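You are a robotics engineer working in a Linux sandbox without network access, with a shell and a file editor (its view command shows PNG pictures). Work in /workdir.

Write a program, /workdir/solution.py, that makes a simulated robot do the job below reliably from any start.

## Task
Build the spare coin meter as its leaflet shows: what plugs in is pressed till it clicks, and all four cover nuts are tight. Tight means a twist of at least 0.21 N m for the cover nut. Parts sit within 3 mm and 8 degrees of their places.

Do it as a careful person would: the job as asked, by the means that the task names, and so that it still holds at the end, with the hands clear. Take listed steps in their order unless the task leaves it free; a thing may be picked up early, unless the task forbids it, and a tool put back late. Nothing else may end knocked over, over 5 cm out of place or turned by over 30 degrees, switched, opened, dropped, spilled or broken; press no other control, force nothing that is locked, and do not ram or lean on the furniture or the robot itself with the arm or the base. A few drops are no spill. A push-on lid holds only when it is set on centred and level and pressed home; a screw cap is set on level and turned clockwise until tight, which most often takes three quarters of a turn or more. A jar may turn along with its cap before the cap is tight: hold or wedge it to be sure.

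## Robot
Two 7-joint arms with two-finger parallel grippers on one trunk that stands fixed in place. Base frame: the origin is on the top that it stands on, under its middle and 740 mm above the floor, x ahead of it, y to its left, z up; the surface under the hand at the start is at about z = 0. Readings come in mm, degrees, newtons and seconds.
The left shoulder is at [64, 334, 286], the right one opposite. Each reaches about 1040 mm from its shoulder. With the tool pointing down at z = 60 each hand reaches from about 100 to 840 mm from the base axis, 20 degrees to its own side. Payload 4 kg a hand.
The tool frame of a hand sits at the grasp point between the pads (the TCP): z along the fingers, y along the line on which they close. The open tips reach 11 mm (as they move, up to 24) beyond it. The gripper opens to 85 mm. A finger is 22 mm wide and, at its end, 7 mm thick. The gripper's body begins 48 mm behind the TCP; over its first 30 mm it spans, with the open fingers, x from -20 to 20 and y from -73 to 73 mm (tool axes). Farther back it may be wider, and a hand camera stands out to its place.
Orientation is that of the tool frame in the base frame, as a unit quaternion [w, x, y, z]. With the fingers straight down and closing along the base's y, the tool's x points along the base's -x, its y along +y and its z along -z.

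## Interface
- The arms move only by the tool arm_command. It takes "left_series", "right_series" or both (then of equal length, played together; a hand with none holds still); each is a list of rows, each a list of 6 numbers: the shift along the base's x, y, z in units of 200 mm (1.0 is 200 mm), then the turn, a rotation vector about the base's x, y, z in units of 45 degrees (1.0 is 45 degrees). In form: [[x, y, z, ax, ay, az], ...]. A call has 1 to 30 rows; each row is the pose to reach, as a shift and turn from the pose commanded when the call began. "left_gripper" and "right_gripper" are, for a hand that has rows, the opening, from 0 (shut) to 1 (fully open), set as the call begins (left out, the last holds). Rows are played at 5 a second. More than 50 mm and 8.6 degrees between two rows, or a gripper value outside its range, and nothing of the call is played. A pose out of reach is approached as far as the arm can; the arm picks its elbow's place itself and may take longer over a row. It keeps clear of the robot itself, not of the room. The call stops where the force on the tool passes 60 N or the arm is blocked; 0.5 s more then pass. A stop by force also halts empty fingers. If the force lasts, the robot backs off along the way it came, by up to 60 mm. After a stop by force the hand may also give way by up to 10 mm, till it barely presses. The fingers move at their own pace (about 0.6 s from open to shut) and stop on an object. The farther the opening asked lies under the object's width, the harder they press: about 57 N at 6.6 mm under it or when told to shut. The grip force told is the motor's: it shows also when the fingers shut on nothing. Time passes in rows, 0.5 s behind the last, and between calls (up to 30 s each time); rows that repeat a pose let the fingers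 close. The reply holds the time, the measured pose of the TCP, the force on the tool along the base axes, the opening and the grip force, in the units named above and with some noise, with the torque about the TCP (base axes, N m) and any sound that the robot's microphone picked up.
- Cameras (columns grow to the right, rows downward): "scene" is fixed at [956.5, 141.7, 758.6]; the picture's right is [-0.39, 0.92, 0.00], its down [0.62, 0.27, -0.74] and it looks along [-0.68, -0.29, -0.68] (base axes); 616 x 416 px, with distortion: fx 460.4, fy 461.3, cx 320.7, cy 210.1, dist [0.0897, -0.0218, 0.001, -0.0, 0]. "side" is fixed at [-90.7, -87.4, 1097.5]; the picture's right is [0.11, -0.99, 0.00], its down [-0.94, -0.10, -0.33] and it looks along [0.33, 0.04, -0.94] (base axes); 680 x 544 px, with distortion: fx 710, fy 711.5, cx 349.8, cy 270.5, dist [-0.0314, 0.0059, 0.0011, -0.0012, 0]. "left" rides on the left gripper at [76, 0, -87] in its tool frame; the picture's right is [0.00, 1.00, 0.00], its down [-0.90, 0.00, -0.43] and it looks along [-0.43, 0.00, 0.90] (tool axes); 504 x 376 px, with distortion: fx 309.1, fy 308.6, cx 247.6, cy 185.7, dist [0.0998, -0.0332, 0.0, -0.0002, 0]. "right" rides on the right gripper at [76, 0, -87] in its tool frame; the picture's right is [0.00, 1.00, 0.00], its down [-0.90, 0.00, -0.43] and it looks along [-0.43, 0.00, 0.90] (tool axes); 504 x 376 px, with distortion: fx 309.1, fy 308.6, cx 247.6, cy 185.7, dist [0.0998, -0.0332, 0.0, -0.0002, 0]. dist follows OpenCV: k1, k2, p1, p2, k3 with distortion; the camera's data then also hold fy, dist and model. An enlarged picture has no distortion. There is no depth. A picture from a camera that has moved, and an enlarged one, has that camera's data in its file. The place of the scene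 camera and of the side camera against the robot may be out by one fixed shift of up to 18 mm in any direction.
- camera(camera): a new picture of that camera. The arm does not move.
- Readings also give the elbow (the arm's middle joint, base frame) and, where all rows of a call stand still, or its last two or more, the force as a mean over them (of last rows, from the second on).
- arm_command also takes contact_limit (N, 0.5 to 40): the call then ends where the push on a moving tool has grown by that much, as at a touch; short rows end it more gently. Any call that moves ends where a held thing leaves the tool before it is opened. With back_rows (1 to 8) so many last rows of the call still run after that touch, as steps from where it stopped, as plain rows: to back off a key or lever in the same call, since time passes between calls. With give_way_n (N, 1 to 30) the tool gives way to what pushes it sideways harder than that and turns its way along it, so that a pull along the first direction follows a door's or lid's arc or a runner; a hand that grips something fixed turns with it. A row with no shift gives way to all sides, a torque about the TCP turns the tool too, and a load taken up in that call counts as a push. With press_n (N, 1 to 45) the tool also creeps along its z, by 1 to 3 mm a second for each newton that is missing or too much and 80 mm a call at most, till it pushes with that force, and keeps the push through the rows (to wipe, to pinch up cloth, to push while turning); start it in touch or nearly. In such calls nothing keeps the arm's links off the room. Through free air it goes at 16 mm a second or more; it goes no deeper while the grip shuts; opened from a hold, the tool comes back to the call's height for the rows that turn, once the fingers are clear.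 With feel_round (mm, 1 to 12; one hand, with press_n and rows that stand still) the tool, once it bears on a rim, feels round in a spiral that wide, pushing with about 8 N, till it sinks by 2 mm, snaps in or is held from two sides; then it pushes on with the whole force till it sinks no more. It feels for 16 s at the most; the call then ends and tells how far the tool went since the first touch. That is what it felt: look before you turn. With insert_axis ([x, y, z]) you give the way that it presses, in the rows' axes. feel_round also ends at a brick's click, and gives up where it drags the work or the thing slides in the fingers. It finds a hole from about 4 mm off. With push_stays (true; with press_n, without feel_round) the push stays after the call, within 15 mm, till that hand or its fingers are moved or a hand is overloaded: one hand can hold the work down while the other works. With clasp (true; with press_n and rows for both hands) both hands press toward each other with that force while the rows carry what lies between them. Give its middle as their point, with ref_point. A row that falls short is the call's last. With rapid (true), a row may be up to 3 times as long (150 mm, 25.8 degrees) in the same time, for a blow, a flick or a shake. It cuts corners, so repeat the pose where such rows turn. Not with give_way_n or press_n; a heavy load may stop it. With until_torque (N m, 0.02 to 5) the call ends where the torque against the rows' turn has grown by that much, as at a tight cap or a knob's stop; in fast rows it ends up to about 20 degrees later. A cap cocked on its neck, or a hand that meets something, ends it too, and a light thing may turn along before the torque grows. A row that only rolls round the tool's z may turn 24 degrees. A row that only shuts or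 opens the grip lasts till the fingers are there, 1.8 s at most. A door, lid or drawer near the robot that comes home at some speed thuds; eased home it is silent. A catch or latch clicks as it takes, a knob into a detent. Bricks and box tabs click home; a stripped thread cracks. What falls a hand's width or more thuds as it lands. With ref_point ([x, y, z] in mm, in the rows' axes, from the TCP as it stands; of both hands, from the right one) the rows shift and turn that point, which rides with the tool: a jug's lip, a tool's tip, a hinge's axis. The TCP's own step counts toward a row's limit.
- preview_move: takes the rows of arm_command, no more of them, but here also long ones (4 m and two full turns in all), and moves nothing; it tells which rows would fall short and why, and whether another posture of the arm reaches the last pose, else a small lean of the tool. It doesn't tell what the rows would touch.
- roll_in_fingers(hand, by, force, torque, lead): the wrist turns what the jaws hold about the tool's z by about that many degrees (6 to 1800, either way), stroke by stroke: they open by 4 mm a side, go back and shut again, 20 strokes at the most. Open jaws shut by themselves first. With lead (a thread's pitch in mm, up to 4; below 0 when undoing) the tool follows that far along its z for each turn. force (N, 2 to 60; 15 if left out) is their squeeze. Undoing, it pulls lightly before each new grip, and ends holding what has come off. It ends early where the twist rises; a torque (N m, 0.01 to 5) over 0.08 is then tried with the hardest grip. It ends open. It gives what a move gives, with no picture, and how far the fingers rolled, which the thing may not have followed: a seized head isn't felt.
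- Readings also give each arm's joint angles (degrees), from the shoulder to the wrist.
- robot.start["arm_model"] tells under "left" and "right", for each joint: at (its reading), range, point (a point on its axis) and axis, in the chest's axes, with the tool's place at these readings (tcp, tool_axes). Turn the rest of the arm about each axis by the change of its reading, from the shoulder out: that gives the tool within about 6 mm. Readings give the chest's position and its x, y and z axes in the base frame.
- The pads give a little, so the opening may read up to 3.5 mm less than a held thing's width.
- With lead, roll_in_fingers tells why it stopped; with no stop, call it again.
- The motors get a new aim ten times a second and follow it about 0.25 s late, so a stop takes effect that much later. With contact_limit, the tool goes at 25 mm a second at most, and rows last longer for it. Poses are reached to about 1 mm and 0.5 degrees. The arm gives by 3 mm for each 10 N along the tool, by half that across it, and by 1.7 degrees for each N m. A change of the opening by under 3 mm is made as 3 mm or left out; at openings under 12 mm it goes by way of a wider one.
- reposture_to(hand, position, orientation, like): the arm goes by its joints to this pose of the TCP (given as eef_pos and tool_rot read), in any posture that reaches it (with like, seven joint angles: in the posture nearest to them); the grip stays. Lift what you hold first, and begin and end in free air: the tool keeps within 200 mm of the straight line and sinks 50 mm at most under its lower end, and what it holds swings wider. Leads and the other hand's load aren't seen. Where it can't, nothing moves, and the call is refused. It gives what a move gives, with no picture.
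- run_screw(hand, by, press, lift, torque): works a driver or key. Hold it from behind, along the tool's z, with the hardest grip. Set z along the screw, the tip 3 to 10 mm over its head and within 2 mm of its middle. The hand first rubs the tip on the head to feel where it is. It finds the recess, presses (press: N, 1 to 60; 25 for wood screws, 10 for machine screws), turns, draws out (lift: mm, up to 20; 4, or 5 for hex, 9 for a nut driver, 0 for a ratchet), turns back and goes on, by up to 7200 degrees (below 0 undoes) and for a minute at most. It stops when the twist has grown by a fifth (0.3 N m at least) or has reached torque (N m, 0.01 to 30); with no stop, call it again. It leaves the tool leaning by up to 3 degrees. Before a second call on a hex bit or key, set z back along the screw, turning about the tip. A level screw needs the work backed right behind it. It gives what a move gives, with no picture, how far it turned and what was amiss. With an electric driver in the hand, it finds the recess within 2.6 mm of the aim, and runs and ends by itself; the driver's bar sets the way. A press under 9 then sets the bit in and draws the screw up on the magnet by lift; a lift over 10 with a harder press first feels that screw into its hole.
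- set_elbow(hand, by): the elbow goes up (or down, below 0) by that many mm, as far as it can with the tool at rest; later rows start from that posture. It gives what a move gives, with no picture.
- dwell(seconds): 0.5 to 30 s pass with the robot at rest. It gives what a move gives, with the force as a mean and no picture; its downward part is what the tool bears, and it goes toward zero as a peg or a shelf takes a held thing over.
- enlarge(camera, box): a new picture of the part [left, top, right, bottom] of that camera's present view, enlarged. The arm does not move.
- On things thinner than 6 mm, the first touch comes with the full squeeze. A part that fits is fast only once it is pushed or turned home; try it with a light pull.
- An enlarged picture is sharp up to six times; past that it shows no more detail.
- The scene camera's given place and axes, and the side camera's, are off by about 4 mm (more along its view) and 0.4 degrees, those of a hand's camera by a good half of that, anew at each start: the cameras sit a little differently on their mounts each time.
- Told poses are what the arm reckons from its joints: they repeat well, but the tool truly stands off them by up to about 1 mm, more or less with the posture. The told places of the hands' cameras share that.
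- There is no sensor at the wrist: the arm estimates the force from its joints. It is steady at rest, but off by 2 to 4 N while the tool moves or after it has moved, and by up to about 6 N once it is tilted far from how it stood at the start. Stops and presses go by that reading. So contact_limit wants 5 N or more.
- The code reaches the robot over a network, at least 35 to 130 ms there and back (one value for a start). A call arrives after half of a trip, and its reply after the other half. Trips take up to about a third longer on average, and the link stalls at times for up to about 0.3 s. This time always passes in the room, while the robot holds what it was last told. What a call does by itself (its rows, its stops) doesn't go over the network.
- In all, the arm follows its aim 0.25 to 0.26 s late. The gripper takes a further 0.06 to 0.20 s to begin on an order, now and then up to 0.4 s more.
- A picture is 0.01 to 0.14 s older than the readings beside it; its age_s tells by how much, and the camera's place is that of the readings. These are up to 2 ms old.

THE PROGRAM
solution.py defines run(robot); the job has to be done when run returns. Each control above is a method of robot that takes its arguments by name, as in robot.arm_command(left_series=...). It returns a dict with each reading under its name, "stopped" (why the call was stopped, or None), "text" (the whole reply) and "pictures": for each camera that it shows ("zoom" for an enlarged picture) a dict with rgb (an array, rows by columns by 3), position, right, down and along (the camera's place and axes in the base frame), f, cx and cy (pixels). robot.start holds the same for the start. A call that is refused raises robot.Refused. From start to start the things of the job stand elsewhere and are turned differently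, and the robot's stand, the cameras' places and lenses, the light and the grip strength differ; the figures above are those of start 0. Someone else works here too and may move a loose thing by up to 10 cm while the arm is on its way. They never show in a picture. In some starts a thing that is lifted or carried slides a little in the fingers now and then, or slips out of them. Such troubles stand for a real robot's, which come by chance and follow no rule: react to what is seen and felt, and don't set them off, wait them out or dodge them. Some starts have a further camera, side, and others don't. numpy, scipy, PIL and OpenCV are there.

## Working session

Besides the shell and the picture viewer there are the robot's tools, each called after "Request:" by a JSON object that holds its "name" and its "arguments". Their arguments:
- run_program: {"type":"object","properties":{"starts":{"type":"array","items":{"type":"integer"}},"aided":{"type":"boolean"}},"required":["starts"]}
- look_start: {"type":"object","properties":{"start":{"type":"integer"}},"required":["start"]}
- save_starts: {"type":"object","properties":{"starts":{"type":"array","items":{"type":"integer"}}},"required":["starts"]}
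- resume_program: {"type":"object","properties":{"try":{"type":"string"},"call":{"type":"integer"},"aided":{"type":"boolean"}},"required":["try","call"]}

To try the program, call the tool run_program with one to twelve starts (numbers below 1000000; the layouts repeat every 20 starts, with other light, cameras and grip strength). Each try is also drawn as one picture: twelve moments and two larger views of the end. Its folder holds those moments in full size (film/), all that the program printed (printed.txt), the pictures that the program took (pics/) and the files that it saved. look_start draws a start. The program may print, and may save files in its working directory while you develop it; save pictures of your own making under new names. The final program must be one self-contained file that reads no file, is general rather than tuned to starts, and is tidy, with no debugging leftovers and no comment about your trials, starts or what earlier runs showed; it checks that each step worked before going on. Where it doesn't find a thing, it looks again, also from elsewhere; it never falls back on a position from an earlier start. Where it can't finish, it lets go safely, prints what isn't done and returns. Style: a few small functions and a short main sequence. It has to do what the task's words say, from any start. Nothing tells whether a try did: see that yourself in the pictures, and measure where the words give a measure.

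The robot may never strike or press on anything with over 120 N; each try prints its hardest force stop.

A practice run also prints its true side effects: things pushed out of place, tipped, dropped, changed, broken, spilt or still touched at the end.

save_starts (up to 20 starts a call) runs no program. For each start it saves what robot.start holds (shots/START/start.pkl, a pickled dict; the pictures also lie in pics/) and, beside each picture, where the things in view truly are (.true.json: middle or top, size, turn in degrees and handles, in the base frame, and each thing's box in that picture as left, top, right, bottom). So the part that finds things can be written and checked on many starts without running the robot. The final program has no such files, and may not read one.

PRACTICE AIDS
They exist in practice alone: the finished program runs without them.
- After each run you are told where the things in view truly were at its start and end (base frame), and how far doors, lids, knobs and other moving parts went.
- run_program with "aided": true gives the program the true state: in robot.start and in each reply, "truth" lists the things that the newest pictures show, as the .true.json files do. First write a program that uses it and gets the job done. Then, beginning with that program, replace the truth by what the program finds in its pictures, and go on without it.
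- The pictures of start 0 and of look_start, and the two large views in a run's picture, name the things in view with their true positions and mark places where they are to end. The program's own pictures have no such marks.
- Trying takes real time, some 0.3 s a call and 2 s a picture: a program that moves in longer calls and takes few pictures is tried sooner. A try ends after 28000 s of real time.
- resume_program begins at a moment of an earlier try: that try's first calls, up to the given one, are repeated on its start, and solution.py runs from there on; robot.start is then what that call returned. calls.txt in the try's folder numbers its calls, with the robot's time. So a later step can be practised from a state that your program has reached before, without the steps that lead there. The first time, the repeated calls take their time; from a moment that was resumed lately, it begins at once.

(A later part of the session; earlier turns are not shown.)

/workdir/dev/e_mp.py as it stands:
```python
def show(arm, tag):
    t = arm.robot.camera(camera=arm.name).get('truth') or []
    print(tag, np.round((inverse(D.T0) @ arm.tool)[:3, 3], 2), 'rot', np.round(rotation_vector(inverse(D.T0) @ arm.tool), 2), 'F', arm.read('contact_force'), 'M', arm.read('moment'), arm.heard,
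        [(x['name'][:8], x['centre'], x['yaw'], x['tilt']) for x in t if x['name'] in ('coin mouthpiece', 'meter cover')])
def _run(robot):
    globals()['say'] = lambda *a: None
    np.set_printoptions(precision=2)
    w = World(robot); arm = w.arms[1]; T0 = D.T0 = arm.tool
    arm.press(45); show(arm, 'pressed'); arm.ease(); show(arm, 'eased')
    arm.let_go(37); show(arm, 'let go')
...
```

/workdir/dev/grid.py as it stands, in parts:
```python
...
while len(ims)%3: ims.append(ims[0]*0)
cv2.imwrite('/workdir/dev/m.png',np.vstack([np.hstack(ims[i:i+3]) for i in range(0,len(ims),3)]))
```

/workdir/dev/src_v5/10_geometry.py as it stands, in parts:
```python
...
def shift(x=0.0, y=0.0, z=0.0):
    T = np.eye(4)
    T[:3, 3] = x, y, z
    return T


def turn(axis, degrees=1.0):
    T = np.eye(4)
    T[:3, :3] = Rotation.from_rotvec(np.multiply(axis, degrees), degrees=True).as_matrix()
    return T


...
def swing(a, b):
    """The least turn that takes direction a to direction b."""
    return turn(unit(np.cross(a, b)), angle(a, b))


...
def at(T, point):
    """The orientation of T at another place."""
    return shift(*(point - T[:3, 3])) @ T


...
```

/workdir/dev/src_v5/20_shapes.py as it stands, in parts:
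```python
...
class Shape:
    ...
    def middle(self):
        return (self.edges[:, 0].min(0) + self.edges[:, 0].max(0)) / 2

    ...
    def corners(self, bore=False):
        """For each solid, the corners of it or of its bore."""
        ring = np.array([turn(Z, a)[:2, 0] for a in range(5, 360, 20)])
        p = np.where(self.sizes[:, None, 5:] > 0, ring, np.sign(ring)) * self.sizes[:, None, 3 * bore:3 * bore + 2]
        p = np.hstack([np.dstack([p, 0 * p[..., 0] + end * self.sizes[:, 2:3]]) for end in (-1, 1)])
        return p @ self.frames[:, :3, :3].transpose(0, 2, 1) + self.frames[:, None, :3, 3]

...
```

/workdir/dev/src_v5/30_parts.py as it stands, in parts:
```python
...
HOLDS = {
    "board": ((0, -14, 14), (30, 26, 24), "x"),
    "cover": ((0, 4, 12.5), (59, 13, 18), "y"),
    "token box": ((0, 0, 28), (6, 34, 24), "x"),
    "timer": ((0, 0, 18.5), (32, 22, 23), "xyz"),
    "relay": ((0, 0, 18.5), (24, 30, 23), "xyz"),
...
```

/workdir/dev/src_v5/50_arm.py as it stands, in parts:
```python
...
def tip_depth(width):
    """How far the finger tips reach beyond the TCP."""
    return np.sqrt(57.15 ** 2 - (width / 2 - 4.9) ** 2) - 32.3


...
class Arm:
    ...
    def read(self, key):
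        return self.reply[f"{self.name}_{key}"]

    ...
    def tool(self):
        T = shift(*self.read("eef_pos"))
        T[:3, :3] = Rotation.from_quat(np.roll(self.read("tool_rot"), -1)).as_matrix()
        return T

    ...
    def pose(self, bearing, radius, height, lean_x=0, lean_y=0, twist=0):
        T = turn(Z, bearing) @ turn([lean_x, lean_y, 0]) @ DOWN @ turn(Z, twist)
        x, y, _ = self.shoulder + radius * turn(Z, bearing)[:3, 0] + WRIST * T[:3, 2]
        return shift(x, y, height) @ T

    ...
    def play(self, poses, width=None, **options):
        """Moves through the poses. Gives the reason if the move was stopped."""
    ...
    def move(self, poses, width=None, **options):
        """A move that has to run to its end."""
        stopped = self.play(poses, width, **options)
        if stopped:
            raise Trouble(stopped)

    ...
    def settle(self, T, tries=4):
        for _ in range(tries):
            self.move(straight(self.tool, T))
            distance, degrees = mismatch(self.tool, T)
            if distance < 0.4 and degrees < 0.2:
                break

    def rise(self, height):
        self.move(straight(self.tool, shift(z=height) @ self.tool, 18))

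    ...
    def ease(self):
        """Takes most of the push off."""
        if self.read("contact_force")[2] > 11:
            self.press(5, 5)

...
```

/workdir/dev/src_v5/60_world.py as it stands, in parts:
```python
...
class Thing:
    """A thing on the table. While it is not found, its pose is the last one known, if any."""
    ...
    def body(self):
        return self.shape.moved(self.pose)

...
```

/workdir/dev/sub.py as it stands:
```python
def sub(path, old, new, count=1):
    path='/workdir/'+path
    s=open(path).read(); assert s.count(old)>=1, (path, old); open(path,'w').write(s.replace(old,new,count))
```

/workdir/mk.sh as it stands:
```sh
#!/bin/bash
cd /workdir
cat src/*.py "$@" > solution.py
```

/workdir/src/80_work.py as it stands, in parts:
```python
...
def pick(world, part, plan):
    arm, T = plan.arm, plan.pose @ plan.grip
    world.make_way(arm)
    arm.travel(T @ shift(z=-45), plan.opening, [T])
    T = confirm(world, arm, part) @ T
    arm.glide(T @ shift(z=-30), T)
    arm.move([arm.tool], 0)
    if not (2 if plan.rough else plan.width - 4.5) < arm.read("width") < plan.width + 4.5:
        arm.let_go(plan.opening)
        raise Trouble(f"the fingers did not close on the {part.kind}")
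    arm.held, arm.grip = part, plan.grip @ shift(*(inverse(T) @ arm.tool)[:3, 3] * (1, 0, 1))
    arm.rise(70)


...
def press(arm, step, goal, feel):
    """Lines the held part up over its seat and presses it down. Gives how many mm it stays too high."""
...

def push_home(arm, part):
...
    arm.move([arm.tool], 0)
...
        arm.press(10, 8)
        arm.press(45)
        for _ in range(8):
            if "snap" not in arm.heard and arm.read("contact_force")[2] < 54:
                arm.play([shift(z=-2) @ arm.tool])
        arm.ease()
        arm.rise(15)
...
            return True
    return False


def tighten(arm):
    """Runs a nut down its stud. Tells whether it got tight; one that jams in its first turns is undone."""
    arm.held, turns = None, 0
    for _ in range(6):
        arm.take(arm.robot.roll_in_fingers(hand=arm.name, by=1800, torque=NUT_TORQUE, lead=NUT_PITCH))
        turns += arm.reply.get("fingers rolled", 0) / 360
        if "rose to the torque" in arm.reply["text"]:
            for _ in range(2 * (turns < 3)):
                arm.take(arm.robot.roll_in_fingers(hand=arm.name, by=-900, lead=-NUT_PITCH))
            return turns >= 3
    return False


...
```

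```bash
cd /workdir && python3 - <<'EOF'
exec(open('/workdir/dev/sub.py').read())
s=open('src/80_work.py').read()
old=s[s.index('def push_home'):s.index('def tighten')]
new='''def push_home(arm, part):
    """Presses with the shut fingers on the middle, then on either end of a part that stands in its socket, till it clicks."""
    over = np.append(part.middle[:2], part.body.corners()[..., 2].max() + tip_depth(0) + 5)
    end = part.pose[:3, 0] * (1, 1, 0) * (HOLDS[part.kind][1][0] / 2 - 10)
    plumb = swing(arm.tool[:3, 2], -Z) @ arm.tool
    arm.move([arm.tool], 0)
    for point in (over, over + end, over - end):
        arm.settle(at(plumb, point))
        arm.press(10, 8)
        arm.press(45)
        for _ in range(8):
            if "snap" not in arm.heard and arm.read("contact_force")[2] < 54:
                arm.play([shift(z=-2) @ arm.tool])
        arm.ease()
        arm.rise(15)
        if "snap" in arm.heard:
            return True
    return False


'''
sub('src/80_work.py',old,new)
s=open('/workdir/dev/e_mp.py').read().split("    arm.move([arm.tool], 0)")[0]
s+='''    part = Thing('mouthpiece', shift(239.2, 47.4, 49.5) @ turn(Z, 88))
    print(push_home(arm, part)); show(arm, 'end')
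'''
open('/workdir/dev/e_mp.py','w').write(s)
EOF
./mk.sh dev/e_log.py dev/e_mp.py
```

```text
(no output)
```

Request:
{"name": "resume_program", "arguments": {"try": "037_start133", "call": 1044, "aided": true}}

```text
start 133: the program ran to its end; ended at 2176 s after 40 calls; force stops 0; side effects: none; picture: runs/044_start133/film.png
truly, at the start (base frame, mm): spare meter case middle [266.0, -3.0, 34.0], turned -92.0 degrees; circuit board middle [404.0, -202.0, 43.0], turned 96.0 degrees; coin chute middle [411.0, -362.0, 28.0], turned -90.0 degrees; token box middle [312.0, -208.0, 29.0], turned -90.0 degrees; meter cover middle [353.0, 260.0, 32.0], turned -90.0 degrees; relay middle [212.0, -147.0, 21.0], turned 98.0 degrees; timer module middle [247.0, -245.0, 24.0], turned -90.0 degrees; display module middle [228.0, -398.0, 20.0], turned 146.0 degrees; meter fuse middle [372.0, -322.0, 18.0], turned 52.0 degrees; coin sensor middle [460.0, -338.0, 17.0], turned -107.0 degrees; cover nut middle [202.0, 286.0, 16.0], turned 72.0 degrees; cover nut middle [96.0, 239.0, 7.0], turned 115.0 degrees; cover nut middle [200.0, 237.0, 16.0], turned -52.0 degrees; cover nut middle [150.0, 197.0, 9.0], turned -174.0 degrees; start button cap middle [124.0, -277.0, 8.0], turned 146.0 degrees; coin mouthpiece middle [193.0, -312.0, 18.0], turned -176.0 degrees
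truly, at the end (base frame, mm): spare meter case middle [266.0, -3.0, 34.0], turned -92.0 degrees; circuit board middle [317.0, -6.0, 40.0], turned -92.0 degrees; coin chute middle [239.0, 47.0, 25.0], turned 89.0 degrees; token box middle [187.0, -1.0, 26.0], turned -92.0 degrees; meter cover middle [266.0, -4.0, 61.0], turned -92.0 degrees; relay middle [303.0, 43.0, 33.0], turned -92.0 degrees; timer module middle [300.0, -53.0, 33.0], turned -91.0 degrees; display module middle [349.0, -6.0, 33.0], turned 89.0 degrees; meter fuse middle [347.0, 42.0, 32.0], turned -54.0 degrees; coin sensor middle [237.0, -25.0, 21.0], turned 88.0 degrees; cover nut middle [166.0, -88.0, 61.0], turned 32.0 degrees; cover nut middle [360.0, -93.0, 61.0], turned -87.0 degrees; cover nut middle [171.0, 86.0, 61.0], turned -83.0 degrees; cover nut middle [365.0, 81.0, 61.0], turned -163.0 degrees; start button cap middle [124.0, -277.0, 8.0], turned 146.0 degrees; coin mouthpiece middle [240.0, 46.0, 58.0], turned 89.0 degrees
pressed [-1.11  0.27 10.1 ] rot [ 0.25  0.56 -0.  ] F [-1.3, 2.3, 45.2] M [0.14, -0.07, -0.16]  [('meter co', [266.0, -4.0, 61.0], -92.0, 0), ('coin mou', [240.0, 46.0, 60.0], 88.0, 5)]
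eased [-1.11  0.17 10.1 ] rot [ 0.09  0.57 -0.33] F [0.5, -3.3, 5.9] M [0.0, -0.25, -0.02]  [('meter co', [266.0, -4.0, 61.0], -92.0, 0), ('coin mou', [240.0, 47.0, 60.0], 89.0, 5)]
let go [ -3.3    2.17 -28.11] rot [-0.16  0.16 -0.32] F [-0.1, -1.0, -0.3] M [0.14, -0.12, -0.13]  [('meter co', [266.0, -4.0, 61.0], -92.0, 0), ('coin mou', [240.0, 47.0, 60.0], 89.0, 5)]
True
end [  9.67   1.59 -14.79] rot [-0.64  0.66 -0.49] F [-1.0, -0.2, 1.6] M [-0.08, -0.24, 0.0] heard: snap [('meter co', [266.0, -4.0, 61.0], -92.0, 0), ('coin mou', [240.0, 46.0, 58.0], 89.0, 0)]
```

```bash
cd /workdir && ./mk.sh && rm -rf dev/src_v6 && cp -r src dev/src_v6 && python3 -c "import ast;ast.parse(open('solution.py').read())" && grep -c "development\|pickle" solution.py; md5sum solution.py
```

```text
0
79bdda021b5122c1838c28d1b6f938aa  solution.py
```

Request:
{"name": "run_program", "arguments": {"starts": [119,121,127,132]}}

```text
start 119: the program ran to its end; ended at 2872 s after 1493 calls; force stops 1, the hardest at 60 N; side effects: none; picture: runs/045_start119/film.png
truly, at the start (base frame, mm): spare meter case middle [366.0, 143.0, 34.0], turned -84.0 degrees; circuit board middle [461.0, -78.0, 43.0], turned -90.0 degrees; coin chute middle [453.0, -187.0, 28.0], turned -2.0 degrees; token box middle [362.0, -58.0, 29.0], turned -90.0 degrees; meter cover middle [384.0, 408.0, 32.0], turned -89.0 degrees; relay middle [316.0, 0.0, 21.0], turned 40.0 degrees; timer module middle [297.0, -95.0, 24.0], turned -90.0 degrees; display module middle [329.0, -214.0, 20.0], turned -81.0 degrees; meter fuse middle [339.0, -141.0, 18.0], turned 16.0 degrees; coin sensor middle [243.0, -8.0, 17.0], turned 95.0 degrees; cover nut middle [107.0, 480.0, 7.0],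 turned 178.0 degrees; cover nut middle [282.0, 564.0, 7.0], turned -89.0 degrees; cover nut middle [224.0, 376.0, 16.0], turned -89.0 degrees; cover nut middle [205.0, 324.0, 16.0], turned 143.0 degrees; start button cap middle [177.0, -125.0, 8.0], turned -129.0 degrees; coin mouthpiece middle [195.0, -196.0, 10.0], turned -106.0 degrees
truly, at the end (base frame, mm): spare meter case middle [366.0, 143.0, 34.0], turned -84.0 degrees; circuit board middle [417.0, 149.0, 40.0], turned -84.0 degrees; coin chute middle [333.0, 189.0, 25.0], turned -84.0 degrees; token box middle [288.0, 134.0, 26.0], turned -84.0 degrees; meter cover middle [365.0, 143.0, 61.0], turned -83.0 degrees; relay middle [396.0, 195.0, 33.0], turned 97.0 degrees; timer module middle [406.0, 100.0, 33.0], turned -83.0 degrees; display module middle [449.0, 152.0, 33.0], turned 96.0 degrees; meter fuse middle [439.0, 200.0, 32.0], turned -108.0 degrees; coin sensor middle [340.0, 118.0, 21.0], turned 97.0 degrees; cover nut middle [279.0, 46.0, 61.0], turned 52.0 degrees; cover nut middle [472.0, 67.0, 61.0], turned 156.0 degrees; cover nut middle [452.0, 240.0, 61.0], turned 118.0 degrees; cover nut middle [260.0, 218.0, 61.0], turned 120.0 degrees; start button cap middle [452.0, 103.0, 64.0], turned -130.0 degrees; coin mouthpiece middle [332.0, 189.0, 58.0], turned -83.0 degrees
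chute: the chute slipped out of the fingers

start 121: the program ran to its end; ended at 2245 s after 1126 calls; force stops 1, the hardest at 60 N; side effects: none; picture: runs/045_start121/film.png
truly, at the start (base frame, mm): spare meter case middle [315.0, 107.0, 34.0], turned -92.0 degrees; circuit board middle [399.0, -126.0, 43.0], turned -90.0 degrees; coin chute middle [417.0, -260.0, 28.0], turned -94.0 degrees; token box middle [300.0, -106.0, 29.0], turned -90.0 degrees; meter cover middle [353.0, 360.0, 32.0], turned -90.0 degrees; relay middle [235.0, -73.0, 24.0], turned -90.0 degrees; timer module middle [235.0, -143.0, 24.0], turned -90.0 degrees; display module middle [160.0, -277.0, 20.0], turned -136.0 degrees; meter fuse middle [344.0, -262.0, 18.0], turned -46.0 degrees; coin sensor middle [300.0, -212.0, 23.0], turned -90.0 degrees; cover nut middle [208.0, 384.0, 16.0], turned -104.0 degrees; cover nut middle [39.0, 411.0, 7.0], turned 64.0 degrees; cover nut middle [212.0, 320.0, 16.0], turned 176.0 degrees; cover nut middle [193.0, 270.0, 16.0], turned -90.0 degrees; start button cap middle [115.0, -110.0, 8.0], turned 69.0 degrees; coin mouthpiece middle [173.0, -167.0, 18.0], turned 83.0 degrees
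truly, at the end (base frame, mm): spare meter case middle [315.0, 107.0, 34.0], turned -92.0 degrees; circuit board middle [366.0, 106.0, 40.0], turned -92.0 degrees; coin chute middle [288.0, 158.0, 25.0], turned -92.0 degrees; token box middle [236.0, 109.0, 26.0], turned -92.0 degrees; meter cover middle [314.0, 107.0, 61.0], turned -92.0 degrees; relay middle [352.0, 154.0, 33.0], turned -92.0 degrees; timer module middle [348.0, 58.0, 33.0], turned -91.0 degrees; display module middle [398.0, 105.0, 33.0], turned -92.0 degrees; meter fuse middle [396.0, 153.0, 32.0], turned 1.0 degrees; coin sensor middle [286.0, 86.0, 21.0], turned -92.0 degrees; cover nut middle [409.0, 17.0, 61.0], turned 150.0 degrees; cover nut middle [215.0, 23.0, 61.0], turned -94.0 degrees; cover nut middle [414.0, 191.0, 61.0], turned 144.0 degrees; cover nut middle [221.0, 197.0, 61.0], turned -120.0 degrees; start button cap middle [394.0, 55.0, 64.0], turned 170.0 degrees; coin mouthpiece middle [288.0, 158.0, 58.0], turned 88.0 degrees

start 127: the program ran to its end; ended at 2603 s after 1233 calls; force stops 0; side effects: none; picture: runs/045_start127/film.png
truly, at the start (base frame, mm): spare meter case middle [256.0, -42.0, 34.0], turned -85.0 degrees; circuit board middle [452.0, -203.0, 38.0], turned 89.0 degrees; coin chute middle [291.0, -208.0, 28.0], turned 179.0 degrees; token box middle [362.0, -258.0, 29.0], turned -90.0 degrees; meter cover middle [403.0, 210.0, 32.0], turned -90.0 degrees; relay middle [178.0, -221.0, 15.0], turned 170.0 degrees; timer module middle [297.0, -295.0, 24.0], turned -90.0 degrees; display module middle [238.0, -326.0, 20.0], turned 128.0 degrees; meter fuse middle [517.0, -393.0, 18.0], turned 39.0 degrees; coin sensor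 middle [337.0, -394.0, 17.0], turned 148.0 degrees; cover nut middle [82.0, 172.0, 7.0], turned -77.0 degrees; cover nut middle [149.0, 209.0, 7.0], turned 179.0 degrees; cover nut middle [243.0, 180.0, 16.0], turned -90.0 degrees; cover nut middle [218.0, 110.0, 16.0], turned 85.0 degrees; start button cap middle [169.0, -298.0, 8.0], turned 121.0 degrees; coin mouthpiece middle [196.0, -411.0, 13.0], turned -168.0 degrees
truly, at the end (base frame, mm): spare meter case middle [255.0, -41.0, 34.0], turned -84.0 degrees; circuit board middle [307.0, -37.0, 40.0], turned -84.0 degrees; coin chute middle [222.0, 5.0, 25.0], turned -84.0 degrees; token box middle [177.0, -49.0, 26.0], turned -84.0 degrees; meter cover middle [255.0, -41.0, 61.0], turned -84.0 degrees; relay middle [286.0, 9.0, 33.0], turned 95.0 degrees; timer module middle [295.0, -86.0, 33.0], turned -84.0 degrees; display module middle [339.0, -34.0, 33.0], turned -85.0 degrees; meter fuse middle [330.0, 14.0, 32.0], turned 74.0 degrees; coin sensor middle [230.0, -66.0, 21.0], turned 96.0 degrees; cover nut middle [360.0, -118.0, 61.0], turned -128.0 degrees; cover nut middle [167.0, -137.0, 61.0], turned 137.0 degrees; cover nut middle [344.0, 55.0, 61.0], turned -133.0 degrees; cover nut middle [150.0, 36.0, 61.0], turned 13.0 degrees; start button cap middle [341.0, -84.0, 64.0], turned 93.0 degrees; coin mouthpiece middle [222.0, 6.0, 58.0], turned 95.0 degrees
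mouthpiece: the mouthpiece does not lie as it should

start 132: the program ran to its end; ended at 2968 s after 1652 calls; force stops 1, the hardest at 60 N; side effects: none; picture: runs/045_start132/film.png
truly, at the start (base frame, mm): spare meter case middle [332.0, 0.0, 34.0], turned -179.0 degrees; circuit board middle [411.0, -228.0, 43.0], turned -90.0 degrees; coin chute middle [411.0, -362.0, 28.0], turned -90.0 degrees; token box middle [312.0, -208.0, 29.0], turned -90.0 degrees; meter cover middle [353.0, 260.0, 32.0], turned -90.0 degrees; relay middle [359.0, -359.0, 21.0], turned -33.0 degrees; timer module middle [216.0, -148.0, 20.0], turned -165.0 degrees; display module middle [274.0, -320.0, 20.0], turned -96.0 degrees; meter fuse middle [248.0, -121.0, 9.0], turned 104.0 degrees; coin sensor middle [450.0, -363.0, 17.0], turned -61.0 degrees; cover nut middle [-11.0, 281.0, 7.0], turned -56.0 degrees; cover nut middle [61.0, 251.0, 7.0], turned 26.0 degrees; cover nut middle [193.0, 230.0, 16.0], turned -90.0 degrees; cover nut middle [198.0, 133.0, 13.0], turned -111.0 degrees; start button cap middle [190.0, -210.0, 17.0], turned -90.0 degrees; coin mouthpiece middle [190.0, -300.0, 18.0], turned -90.0 degrees
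truly, at the end (base frame, mm): spare meter case middle [332.0, 0.0, 34.0], turned -180.0 degrees; circuit board middle [332.0, -52.0, 40.0], turned -180.0 degrees; coin chute middle [381.0, 28.0, 25.0], turned 0.0 degrees; token box middle [331.0, 77.0, 26.0], turned 1.0 degrees; meter cover middle [332.0, -1.0, 61.0], turned -180.0 degrees; relay middle [380.0, -35.0, 33.0], turned -179.0 degrees; timer module middle [284.0, -36.0, 33.0], turned -179.0 degrees; display module middle [332.0, -84.0, 33.0], turned -179.0 degrees; meter fuse middle [380.0, -79.0, 32.0], turned 142.0 degrees; coin sensor middle [310.0, 28.0, 21.0], turned -180.0 degrees; cover nut middle [246.0, -98.0, 61.0], turned -37.0 degrees; cover nut middle [244.0, 96.0, 61.0], turned -132.0 degrees; cover nut middle [420.0, -97.0, 61.0], turned -169.0 degrees; cover nut middle [418.0, 97.0, 61.0], turned -159.0 degrees; start button cap middle [282.0, -82.0, 64.0], turned -68.0 degrees; coin mouthpiece middle [383.0, 27.0, 58.0], turned -180.0 degrees
relay: the relay slipped out of the fingers
nut: the fingers did not close on the nut
nut: the nut slipped out of the fingers
mouthpiece: the left arm cannot get there
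```

```bash
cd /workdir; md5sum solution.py
```

```text
79bdda021b5122c1838c28d1b6f938aa  solution.py
```

Request:
{"name": "run_program", "arguments": {"starts": [122,129,125,128,135,120]}}

```text
start 122: the program ran to its end; ended at 2486 s after 1209 calls; force stops 0; side effects: none; picture: runs/046_start122/film.png
truly, at the start (base frame, mm): spare meter case middle [335.0, 50.0, 34.0], turned -90.0 degrees; circuit board middle [461.0, -178.0, 43.0], turned -90.0 degrees; coin chute middle [530.0, -290.0, 25.0], turned 42.0 degrees; token box middle [362.0, -158.0, 29.0], turned -90.0 degrees; meter cover middle [403.0, 310.0, 32.0], turned -90.0 degrees; relay middle [290.0, -205.0, 21.0], turned 78.0 degrees; timer module middle [279.0, -64.0, 15.0], turned -177.0 degrees; display module middle [191.0, -334.0, 16.0], turned -126.0 degrees; meter fuse middle [480.0, -73.0, 9.0], turned -83.0 degrees; coin sensor middle [285.0, -146.0, 17.0], turned -90.0 degrees; cover nut middle [294.0, 463.0, 7.0], turned 35.0 degrees; cover nut middle [117.0, 426.0, 7.0], turned -140.0 degrees; cover nut middle [214.0, 285.0, 16.0], turned 90.0 degrees; cover nut middle [301.0, 180.0, 9.0], turned 170.0 degrees; start button cap middle [153.0, -138.0, 8.0], turned 33.0 degrees; coin mouthpiece middle [263.0, -258.0, 18.0], turned 151.0 degrees
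truly, at the end (base frame, mm): spare meter case middle [334.0, 50.0, 34.0], turned -90.0 degrees; circuit board middle [386.0, 51.0, 40.0], turned -90.0 degrees; coin chute middle [306.0, 100.0, 25.0], turned 90.0 degrees; token box middle [256.0, 50.0, 26.0], turned -90.0 degrees; meter cover middle [334.0, 50.0, 61.0], turned -91.0 degrees; relay middle [370.0, 99.0, 33.0], turned 90.0 degrees; timer module middle [370.0, 3.0, 33.0], turned 90.0 degrees; display module middle [418.0, 51.0, 33.0], turned 90.0 degrees; meter fuse middle [414.0, 99.0, 32.0], turned -26.0 degrees; coin sensor middle [306.0, 28.0, 21.0], turned -90.0 degrees; cover nut middle [237.0, -37.0, 61.0], turned -108.0 degrees; cover nut middle [431.0, -37.0, 61.0], turned 95.0 degrees; cover nut middle [431.0, 137.0, 61.0], turned 24.0 degrees; cover nut middle [237.0, 137.0, 61.0], turned 162.0 degrees; start button cap middle [416.0, 1.0, 64.0], turned 77.0 degrees; coin mouthpiece middle [306.0, 100.0, 59.0], turned 90.0 degrees

start 129: the program ran to its end; ended at 3565 s after 1816 calls; force stops 1, the hardest at 60 N; side effects: none; picture: runs/046_start129/film.png
truly, at the start (base frame, mm): spare meter case middle [346.0, -52.0, 34.0], turned 100.0 degrees; circuit board middle [461.0, -278.0, 43.0], turned -90.0 degrees; coin chute middle [437.0, -413.0, 28.0], turned -180.0 degrees; token box middle [362.0, -258.0, 29.0], turned -90.0 degrees; meter cover middle [403.0, 210.0, 32.0], turned -90.0 degrees; relay middle [261.0, -214.0, 21.0], turned 126.0 degrees; timer module middle [297.0, -295.0, 24.0], turned -90.0 degrees; display module middle [297.0, -390.0, 24.0], turned -90.0 degrees; meter fuse middle [193.0, -192.0, 9.0], turned 161.0 degrees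; coin sensor middle [491.0, -407.0, 17.0], turned 37.0 degrees; cover nut middle [113.0, 191.0, 7.0], turned 94.0 degrees; cover nut middle [203.0, 315.0, 12.0], turned 31.0 degrees; cover nut middle [243.0, 180.0, 16.0], turned -90.0 degrees; cover nut middle [214.0, 115.0, 16.0], turned -64.0 degrees; start button cap middle [168.0, -291.0, 8.0], turned -47.0 degrees; coin mouthpiece middle [191.0, -430.0, 10.0], turned 77.0 degrees
truly, at the end (base frame, mm): spare meter case middle [344.0, -60.0, 34.0], turned 104.0 degrees; circuit board middle [293.0, -73.0, 40.0], turned 104.0 degrees; coin chute middle [383.0, -102.0, 25.0], turned -76.0 degrees; token box middle [419.0, -40.0, 26.0], turned -75.0 degrees; meter cover middle [345.0, -61.0, 61.0], turned 104.0 degrees; relay middle [320.0, -115.0, 33.0], turned -75.0 degrees; timer module middle [297.0, -22.0, 33.0], turned -75.0 degrees; display module middle [262.0, -80.0, 33.0], turned -75.0 degrees; meter fuse middle [278.0, -126.0, 32.0], turned 164.0 degrees; coin sensor middle [365.0, -32.0, 21.0], turned -75.0 degrees; cover nut middle [416.0, 48.0, 61.0], turned 110.0 degrees; cover nut middle [228.0, 0.0, 61.0], turned 107.0 degrees; cover nut middle [271.0, -169.0, 61.0], turned -118.0 degrees; cover nut middle [459.0, -120.0, 61.0], turned -78.0 degrees; start button cap middle [251.0, -32.0, 64.0], turned -165.0 degrees; coin mouthpiece middle [385.0, -103.0, 58.0], turned 104.0 degrees
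nut: the nut slipped out of the fingers
mouthpiece: the right hand met something
mouthpiece: the mouthpiece did not go home
cap: the left arm cannot get there
cap: the left arm cannot get there
cap: the left arm cannot get there
cap: the left arm cannot get there

start 125: the program ran to its end; ended at 2600 s after 1282 calls; force stops 0; side effects: none; picture: runs/046_start125/film.png
truly, at the start (base frame, mm): spare meter case middle [277.0, 53.0, 34.0], turned 100.0 degrees; circuit board middle [461.0, -178.0, 43.0], turned -90.0 degrees; coin chute middle [493.0, -301.0, 28.0], turned 73.0 degrees; token box middle [362.0, -158.0, 29.0], turned -90.0 degrees; meter cover middle [403.0, 310.0, 32.0], turned -90.0 degrees; relay middle [450.0, -72.0, 12.0], turned -90.0 degrees; timer module middle [498.0, -57.0, 11.0], turned 126.0 degrees; display module middle [278.0, -334.0, 20.0], turned -111.0 degrees; meter fuse middle [440.0, -293.0, 18.0], turned 117.0 degrees; coin sensor middle [236.0, -106.0, 17.0], turned -13.0 degrees; cover nut middle [245.0, 366.0, 16.0], turned -143.0 degrees; cover nut middle [168.0, 382.0, 7.0], turned 93.0 degrees; cover nut middle [258.0, 292.0, 16.0], turned 57.0 degrees; cover nut middle [198.0, 238.0, 9.0], turned -78.0 degrees; start button cap middle [224.0, -202.0, 17.0], turned 94.0 degrees; coin mouthpiece middle [196.0, -296.0, 10.0], turned -104.0 degrees
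truly, at the end (base frame, mm): spare meter case middle [277.0, 53.0, 34.0], turned 101.0 degrees; circuit board middle [225.0, 44.0, 40.0], turned 101.0 degrees; coin chute middle [314.0, 8.0, 25.0], turned 101.0 degrees; token box middle [353.0, 66.0, 26.0], turned -79.0 degrees; meter cover middle [277.0, 52.0, 61.0], turned 100.0 degrees; relay middle [250.0, -1.0, 33.0], turned 101.0 degrees; timer module middle [232.0, 94.0, 33.0], turned 101.0 degrees; display module middle [194.0, 38.0, 33.0], turned -79.0 degrees; meter fuse middle [206.0, -9.0, 32.0], turned 24.0 degrees; coin sensor middle [300.0, 79.0, 21.0], turned 101.0 degrees; cover nut middle [166.0, 120.0, 61.0], turned 97.0 degrees; cover nut middle [356.0, 156.0, 61.0], turned 57.0 degrees; cover nut middle [198.0, -51.0, 61.0], turned 24.0 degrees; cover nut middle [388.0, -15.0, 61.0], turned 164.0 degrees; start button cap middle [187.0, 87.0, 64.0], turned 81.0 degrees; coin mouthpiece middle [313.0, 7.0, 58.0], turned -80.0 degrees

start 128: the program ran to its end; ended at 2262 s after 1149 calls; force stops 0; side effects: none; picture: runs/046_start128/film.png
truly, at the start (base frame, mm): spare meter case middle [320.0, 134.0, 34.0], turned -87.0 degrees; circuit board middle [461.0, -78.0, 43.0], turned -90.0 degrees; coin chute middle [461.0, -212.0, 28.0], turned -90.0 degrees; token box middle [362.0, -58.0, 29.0], turned -90.0 degrees; meter cover middle [403.0, 410.0, 32.0], turned -90.0 degrees; relay middle [310.0, -13.0, 21.0], turned 8.0 degrees; timer module middle [297.0, -95.0, 24.0], turned -90.0 degrees; display module middle [274.0, -229.0, 20.0], turned 121.0 degrees; meter fuse middle [403.0, -207.0, 18.0], turned 86.0 degrees; coin sensor middle [343.0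, -199.0, 17.0], turned 54.0 degrees; cover nut middle [91.0, 437.0, 7.0], turned 113.0 degrees; cover nut middle [157.0, 503.0, 7.0], turned 80.0 degrees; cover nut middle [489.0, 268.0, 7.0], turned 148.0 degrees; cover nut middle [215.0, 336.0, 16.0], turned 132.0 degrees; start button cap middle [171.0, -131.0, 8.0], turned -120.0 degrees; coin mouthpiece middle [195.0, -239.0, 10.0], turned -90.0 degrees
truly, at the end (base frame, mm): spare meter case middle [320.0, 135.0, 34.0], turned -87.0 degrees; circuit board middle [372.0, 138.0, 40.0], turned -87.0 degrees; coin chute middle [290.0, 183.0, 25.0], turned -87.0 degrees; token box middle [243.0, 131.0, 26.0], turned -87.0 degrees; meter cover middle [321.0, 136.0, 61.0], turned -87.0 degrees; relay middle [354.0, 185.0, 33.0], turned 92.0 degrees; timer module middle [358.0, 89.0, 33.0], turned -88.0 degrees; display module middle [404.0, 139.0, 33.0], turned 93.0 degrees; meter fuse middle [398.0, 187.0, 32.0], turned -91.0 degrees; coin sensor middle [293.0, 111.0, 21.0], turned -88.0 degrees; cover nut middle [227.0, 43.0, 61.0], turned -2.0 degrees; cover nut middle [421.0, 52.0, 61.0], turned -65.0 degrees; cover nut middle [220.0, 217.0, 61.0], turned 156.0 degrees; cover nut middle [413.0, 226.0, 61.0], turned 107.0 degrees; start button cap middle [404.0, 89.0, 64.0], turned -63.0 degrees; coin mouthpiece middle [291.0, 185.0, 58.0], turned 93.0 degrees
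timer: the timer does not lie as it should
timer: the timer is not where it was

start 135: the program ran to its end; ended at 2165 s after 1058 calls; force stops 0; side effects: none; picture: runs/046_start135/film.png
truly, at the start (base frame, mm): spare meter case middle [317.0, -54.0, 34.0], turned -95.0 degrees; circuit board middle [461.0, -278.0, 43.0], turned -90.0 degrees; coin chute middle [487.0, -406.0, 28.0], turned 109.0 degrees; token box middle [320.0, -301.0, 29.0], turned -174.0 degrees; meter cover middle [403.0, 210.0, 32.0], turned -90.0 degrees; relay middle [322.0, -232.0, 21.0], turned 119.0 degrees; timer module middle [420.0, -410.0, 20.0], turned -43.0 degrees; display module middle [242.0, -407.0, 20.0], turned -11.0 degrees; meter fuse middle [365.0, -420.0, 23.0], turned -90.0 degrees; coin sensor middle [373.0, -241.0, 17.0], turned 89.0 degrees; cover nut middle [76.0, 186.0, 7.0], turned 18.0 degrees; cover nut middle [213.0, 251.0, 16.0], turned -180.0 degrees; cover nut middle [223.0, 168.0, 16.0], turned -40.0 degrees; cover nut middle [243.0, 120.0, 16.0], turned -90.0 degrees; start button cap middle [151.0, -232.0, 8.0], turned 65.0 degrees; coin mouthpiece middle [212.0, -336.0, 18.0], turned 77.0 degrees
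truly, at the end (base frame, mm): spare meter case middle [317.0, -54.0, 34.0], turned -95.0 degrees; circuit board middle [368.0, -58.0, 40.0], turned -95.0 degrees; coin chute middle [293.0, -2.0, 25.0], turned -95.0 degrees; token box middle [239.0, -47.0, 26.0], turned 85.0 degrees; meter cover middle [316.0, -53.0, 61.0], turned -95.0 degrees; relay middle [356.0, -8.0, 33.0], turned -95.0 degrees; timer module middle [348.0, -104.0, 33.0], turned -94.0 degrees; display module middle [400.0, -61.0, 33.0], turned 85.0 degrees; meter fuse middle [400.0, -12.0, 32.0], turned -13.0 degrees; coin sensor middle [287.0, -73.0, 21.0], turned -95.0 degrees; cover nut middle [406.0, -149.0, 61.0], turned -74.0 degrees; cover nut middle [213.0, -132.0, 61.0], turned 153.0 degrees; cover nut middle [421.0, 25.0, 61.0], turned -88.0 degrees; cover nut middle [227.0, 41.0, 61.0], turned -121.0 degrees; start button cap middle [393.0, -110.0, 64.0], turned 94.0 degrees; coin mouthpiece middle [292.0, -1.0, 58.0], turned 85.0 degrees
timer: the timer does not lie as it should
timer: the timer is not where it was

start 120: the program ran to its end; ended at 2729 s after 1386 calls; force stops 1, the hardest at 60 N; side effects: none; picture: runs/046_start120/film.png
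truly, at the start (base frame, mm): spare meter case middle [308.0, 1.0, 34.0], turned -89.0 degrees; circuit board middle [411.0, -228.0, 43.0], turned -90.0 degrees; coin chute middle [362.0, -335.0, 28.0], turned 13.0 degrees; token box middle [312.0, -208.0, 29.0], turned -90.0 degrees; meter cover middle [353.0, 260.0, 32.0], turned -90.0 degrees; relay middle [239.0, -198.0, 21.0], turned -23.0 degrees; timer module middle [486.0, -339.0, 14.0], turned -104.0 degrees; display module middle [218.0, -398.0, 20.0], turned -170.0 degrees; meter fuse middle [253.0, -129.0, 9.0], turned 72.0 degrees; coin sensor middle [376.0, -372.0, 17.0], turned 1.0 degrees; cover nut middle [-4.0, 250.0, 7.0], turned -128.0 degrees; cover nut middle [71.0, 230.0, 7.0], turned 3.0 degrees; cover nut middle [183.0, 216.0, 16.0], turned -136.0 degrees; cover nut middle [208.0, 154.0, 16.0], turned -136.0 degrees; start button cap middle [112.0, -196.0, 8.0], turned -55.0 degrees; coin mouthpiece middle [156.0, -346.0, 16.0], turned -36.0 degrees
truly, at the end (base frame, mm): spare meter case middle [309.0, 1.0, 34.0], turned -89.0 degrees; circuit board middle [360.0, 1.0, 40.0], turned -89.0 degrees; coin chute middle [280.0, 50.0, 25.0], turned 91.0 degrees; token box middle [230.0, -1.0, 26.0], turned -89.0 degrees; meter cover middle [309.0, 0.0, 61.0], turned -89.0 degrees; relay middle [343.0, 49.0, 33.0], turned -89.0 degrees; timer module middle [345.0, -47.0, 33.0], turned 91.0 degrees; display module middle [392.0, 2.0, 33.0], turned 91.0 degrees; meter fuse middle [387.0, 50.0, 32.0], turned 117.0 degrees; coin sensor middle [281.0, -22.0, 21.0], turned -89.0 degrees; cover nut middle [408.0, -84.0, 61.0], turned -50.0 degrees; cover nut middle [214.0, -89.0, 61.0], turned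 -17.0 degrees; cover nut middle [404.0, 90.0, 61.0], turned 178.0 degrees; cover nut middle [210.0, 85.0, 61.0], turned -149.0 degrees; start button cap middle [391.0, -48.0, 64.0], turned 81.0 degrees; coin mouthpiece middle [280.0, 49.0, 58.0], turned 91.0 degrees
timer: the timer does not lie as it should
timer: the timer is not where it was
```

```bash
cd /workdir; cat > dev/endcheck.py <<'EOF'
import numpy as np
# case, board, chute, token, cover, relay, timer, display, fuse, sensor, 4 nuts, cap, mouthpiece  (x y z yaw), as told after each try
E={
119:"366 143 34 -84,417 149 40 -84,333 189 25 -84,288 134 26 -84,365 143 61 -83,396 195 33 97,406 100 33 -83,449 152 33 96,439 200 32 0,340 118 21 97,279 46 61 0,472 67 61 0,452 240 61 0,260 218 61 0,452 103 64 0,332 189 58 -83",
121:"315 107 34 -92,366 106 40 -92,288 158 25 -92,236 109 26 -92,314 107 61 -92,352 154 33 -92,348 58 33 -91,398 105 33 -92,396 153 32 0,286 86 21 -92,409 17 61 0,215 23 61 0,414 191 61 0,221 197 61 0,394 55 64 0,288 158 58 88",
127:"255 -41 34 -84,307 -37 40 -84,222 5 25 -84,177 -49 26 -84,255 -41 61 -84,286 9 33 95,295 -86 33 -84,339 -34 33 -85,330 14 32 0,230 -66 21 96,360 -118 61 0,167 -137 61 0,344 55 61 0,150 36 61 0,341 -84 64 0,222 6 58 95",
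132:"332 0 34 -180,332 -52 40 -180,381 28 25 0,331 77 26 1,332 -1 61 -180,380 -35 33 -179,284 -36 33 -179,332 -84 33 -179,380 -79 32 0,310 28 21 -180,246 -98 61 0,244 96 61 0,420 -97 61 0,418 97 61 0,282 -82 64 0,383 27 58 -180",
122:"334 50 34 -90,386 51 40 -90,306 100 25 90,256 50 26 -90,334 50 61 -91,370 99 33 90,370 3 33 90,418 51 33 90,414 99 32 0,306 28 21 -90,237 -37 61 0,431 -37 61 0,431 137 61 0,237 137 61 0,416 1 64 0,306 100 59 90",
129:"344 -60 34 104,293 -73 40 104,383 -102 25 -76,419 -40 26 -75,345 -61 61 104,320 -115 33 -75,297 -22 33 -75,262 -80 33 -75,278 -126 32 0,365 -32 21 -75,416 48 61 0,228 0 61 0,271 -169 61 0,459 -120 61 0,251 -32 64 0,385 -103 58 104",
125:"277 53 34 101,225 44 40 101,314 8 25 101,353 66 26 -79,277 52 61 100,250 -1 33 101,232 94 33 101,194 38 33 -79,206 -9 32 0,300 79 21 101,166 120 61 0,356 156 61 0,198 -51 61 0,388 -15 61 0,187 87 64 0,313 7 58 -80",
128:"320 135 34 -87,372 138 40 -87,290 183 25 -87,243 131 26 -87,321 136 61 -87,354 185 33 92,358 89 33 -88,404 139 33 93,398 187 32 0,293 111 21 -88,227 43 61 0,421 52 61 0,220 217 61 0,413 226 61 0,404 89 64 0,291 185 58 93",
135:"317 -54 34 -95,368 -58 40 -95,293 -2 25 -95,239 -47 26 85,316 -53 61 -95,356 -8 33 -95,348 -104 33 -94,400 -61 33 85,400 -12 32 0,287 -73 21 -95,406 -149 61 0,213 -132 61 0,421 25 61 0,227 41 61 0,393 -110 64 0,292 -1 58 85",
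120:"309 1 34 -89,360 1 40 -89,280 50 25 91,230 -1 26 -89,309 0 61 -89,343 49 33 -89,345 -47 33 91,392 2 33 91,387 50 32 0,281 -22 21 -89,408 -84 61 0,214 -89 61 0,404 90 61 0,210 85 61 0,391 -48 64 0,280 49 58 91"}
S=[('board',0,52,40),('chute',-50,-28,25),('token',0,-78,26),('cover',0,0,61),('relay',-48,36,33),('timer',48,36,33),('display',0,84,33),('fuse',-48,80,32),('sensor',22,-28,21),*[('nut',87,97,61)]*4,('cap',50,82,64),('mouth',-50,-28,58)]
for s,t in E.items():
    P=np.array([r.split() for r in t.split(',')],float); a=np.radians(P[0,3]); R=np.array([[np.cos(a),np.sin(a)],[-np.sin(a),np.cos(a)]]); d=[];y=[]
    for p,(n,*q) in zip(P[1:],S):
        l=R@(p[:2]-P[0,:2]); l=abs(l) if n=='nut' else l
        d.append((round(float(np.linalg.norm(np.append(l,p[2])-q)),1),n))
        if n not in('nut','cap','fuse'): m=360 if n in('board','cover') else 180; y.append(abs((p[3]-P[0,3]+m/2)%m-m/2))
    print(s,'worst mm',max(d),'worst deg',max(y))
EOF
python3 dev/endcheck.py; python3 - <<'EOF'
import cv2,numpy as np
runs=[f'045_start{s}' for s in (119,121,127,132)]+[f'046_start{s}' for s in (122,129,125,128,135,120)]
ims=[]
for r in runs:
    im=cv2.imread(f'/workdir/runs/{r}/film.png'); h,w=im.shape[:2]
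    im=cv2.resize(im[h*2//5:h*3//5,w*3//4:],(400,250),interpolation=cv2.INTER_CUBIC); cv2.putText(im,r,(120,20),0,.6,(0,255,255),2); ims.append(im)
ims+=[ims[0]*0]*2
cv2.imwrite('/workdir/dev/m.png',np.vstack([np.hstack(ims[i:i+4]) for i in (0,4,8)]))
EOF
for r in runs/045* runs/046*; do cmp -s $r/solution.py solution.py && echo -n "same "; done; echo; grep -n -i "trial\|debug\|todo\|start [0-9]\|open(\|pickle\|truth" solution.py; ls runs/046_start129/film
```

```text
119 worst mm (1.8, 'fuse') worst deg 1.0
121 worst mm (1.5, 'cap') worst deg 1.0
127 worst mm (2.0, 'cap') worst deg 1.0
132 worst mm (1.4, 'token') worst deg 1.0
122 worst mm (1.0, 'timer') worst deg 1.0
129 worst mm (2.1, 'mouth') worst deg 1.0
125 worst mm (2.5, 'mouth') worst deg 1.0
128 worst mm (2.2, 'mouth') worst deg 1.0
135 worst mm (1.7, 'relay') worst deg 1.0
120 worst mm (1.5, 'mouth') worst deg 0.0
same same same same same same same same same same 
00_0s.png
01_51s.png
02_163s.png
03_280s.png
04_440s.png
05_851s.png
06_1049s.png
07_1467s.png
08_1964s.png
09_2429s.png
10_3318s.png
11_3565s.png
```

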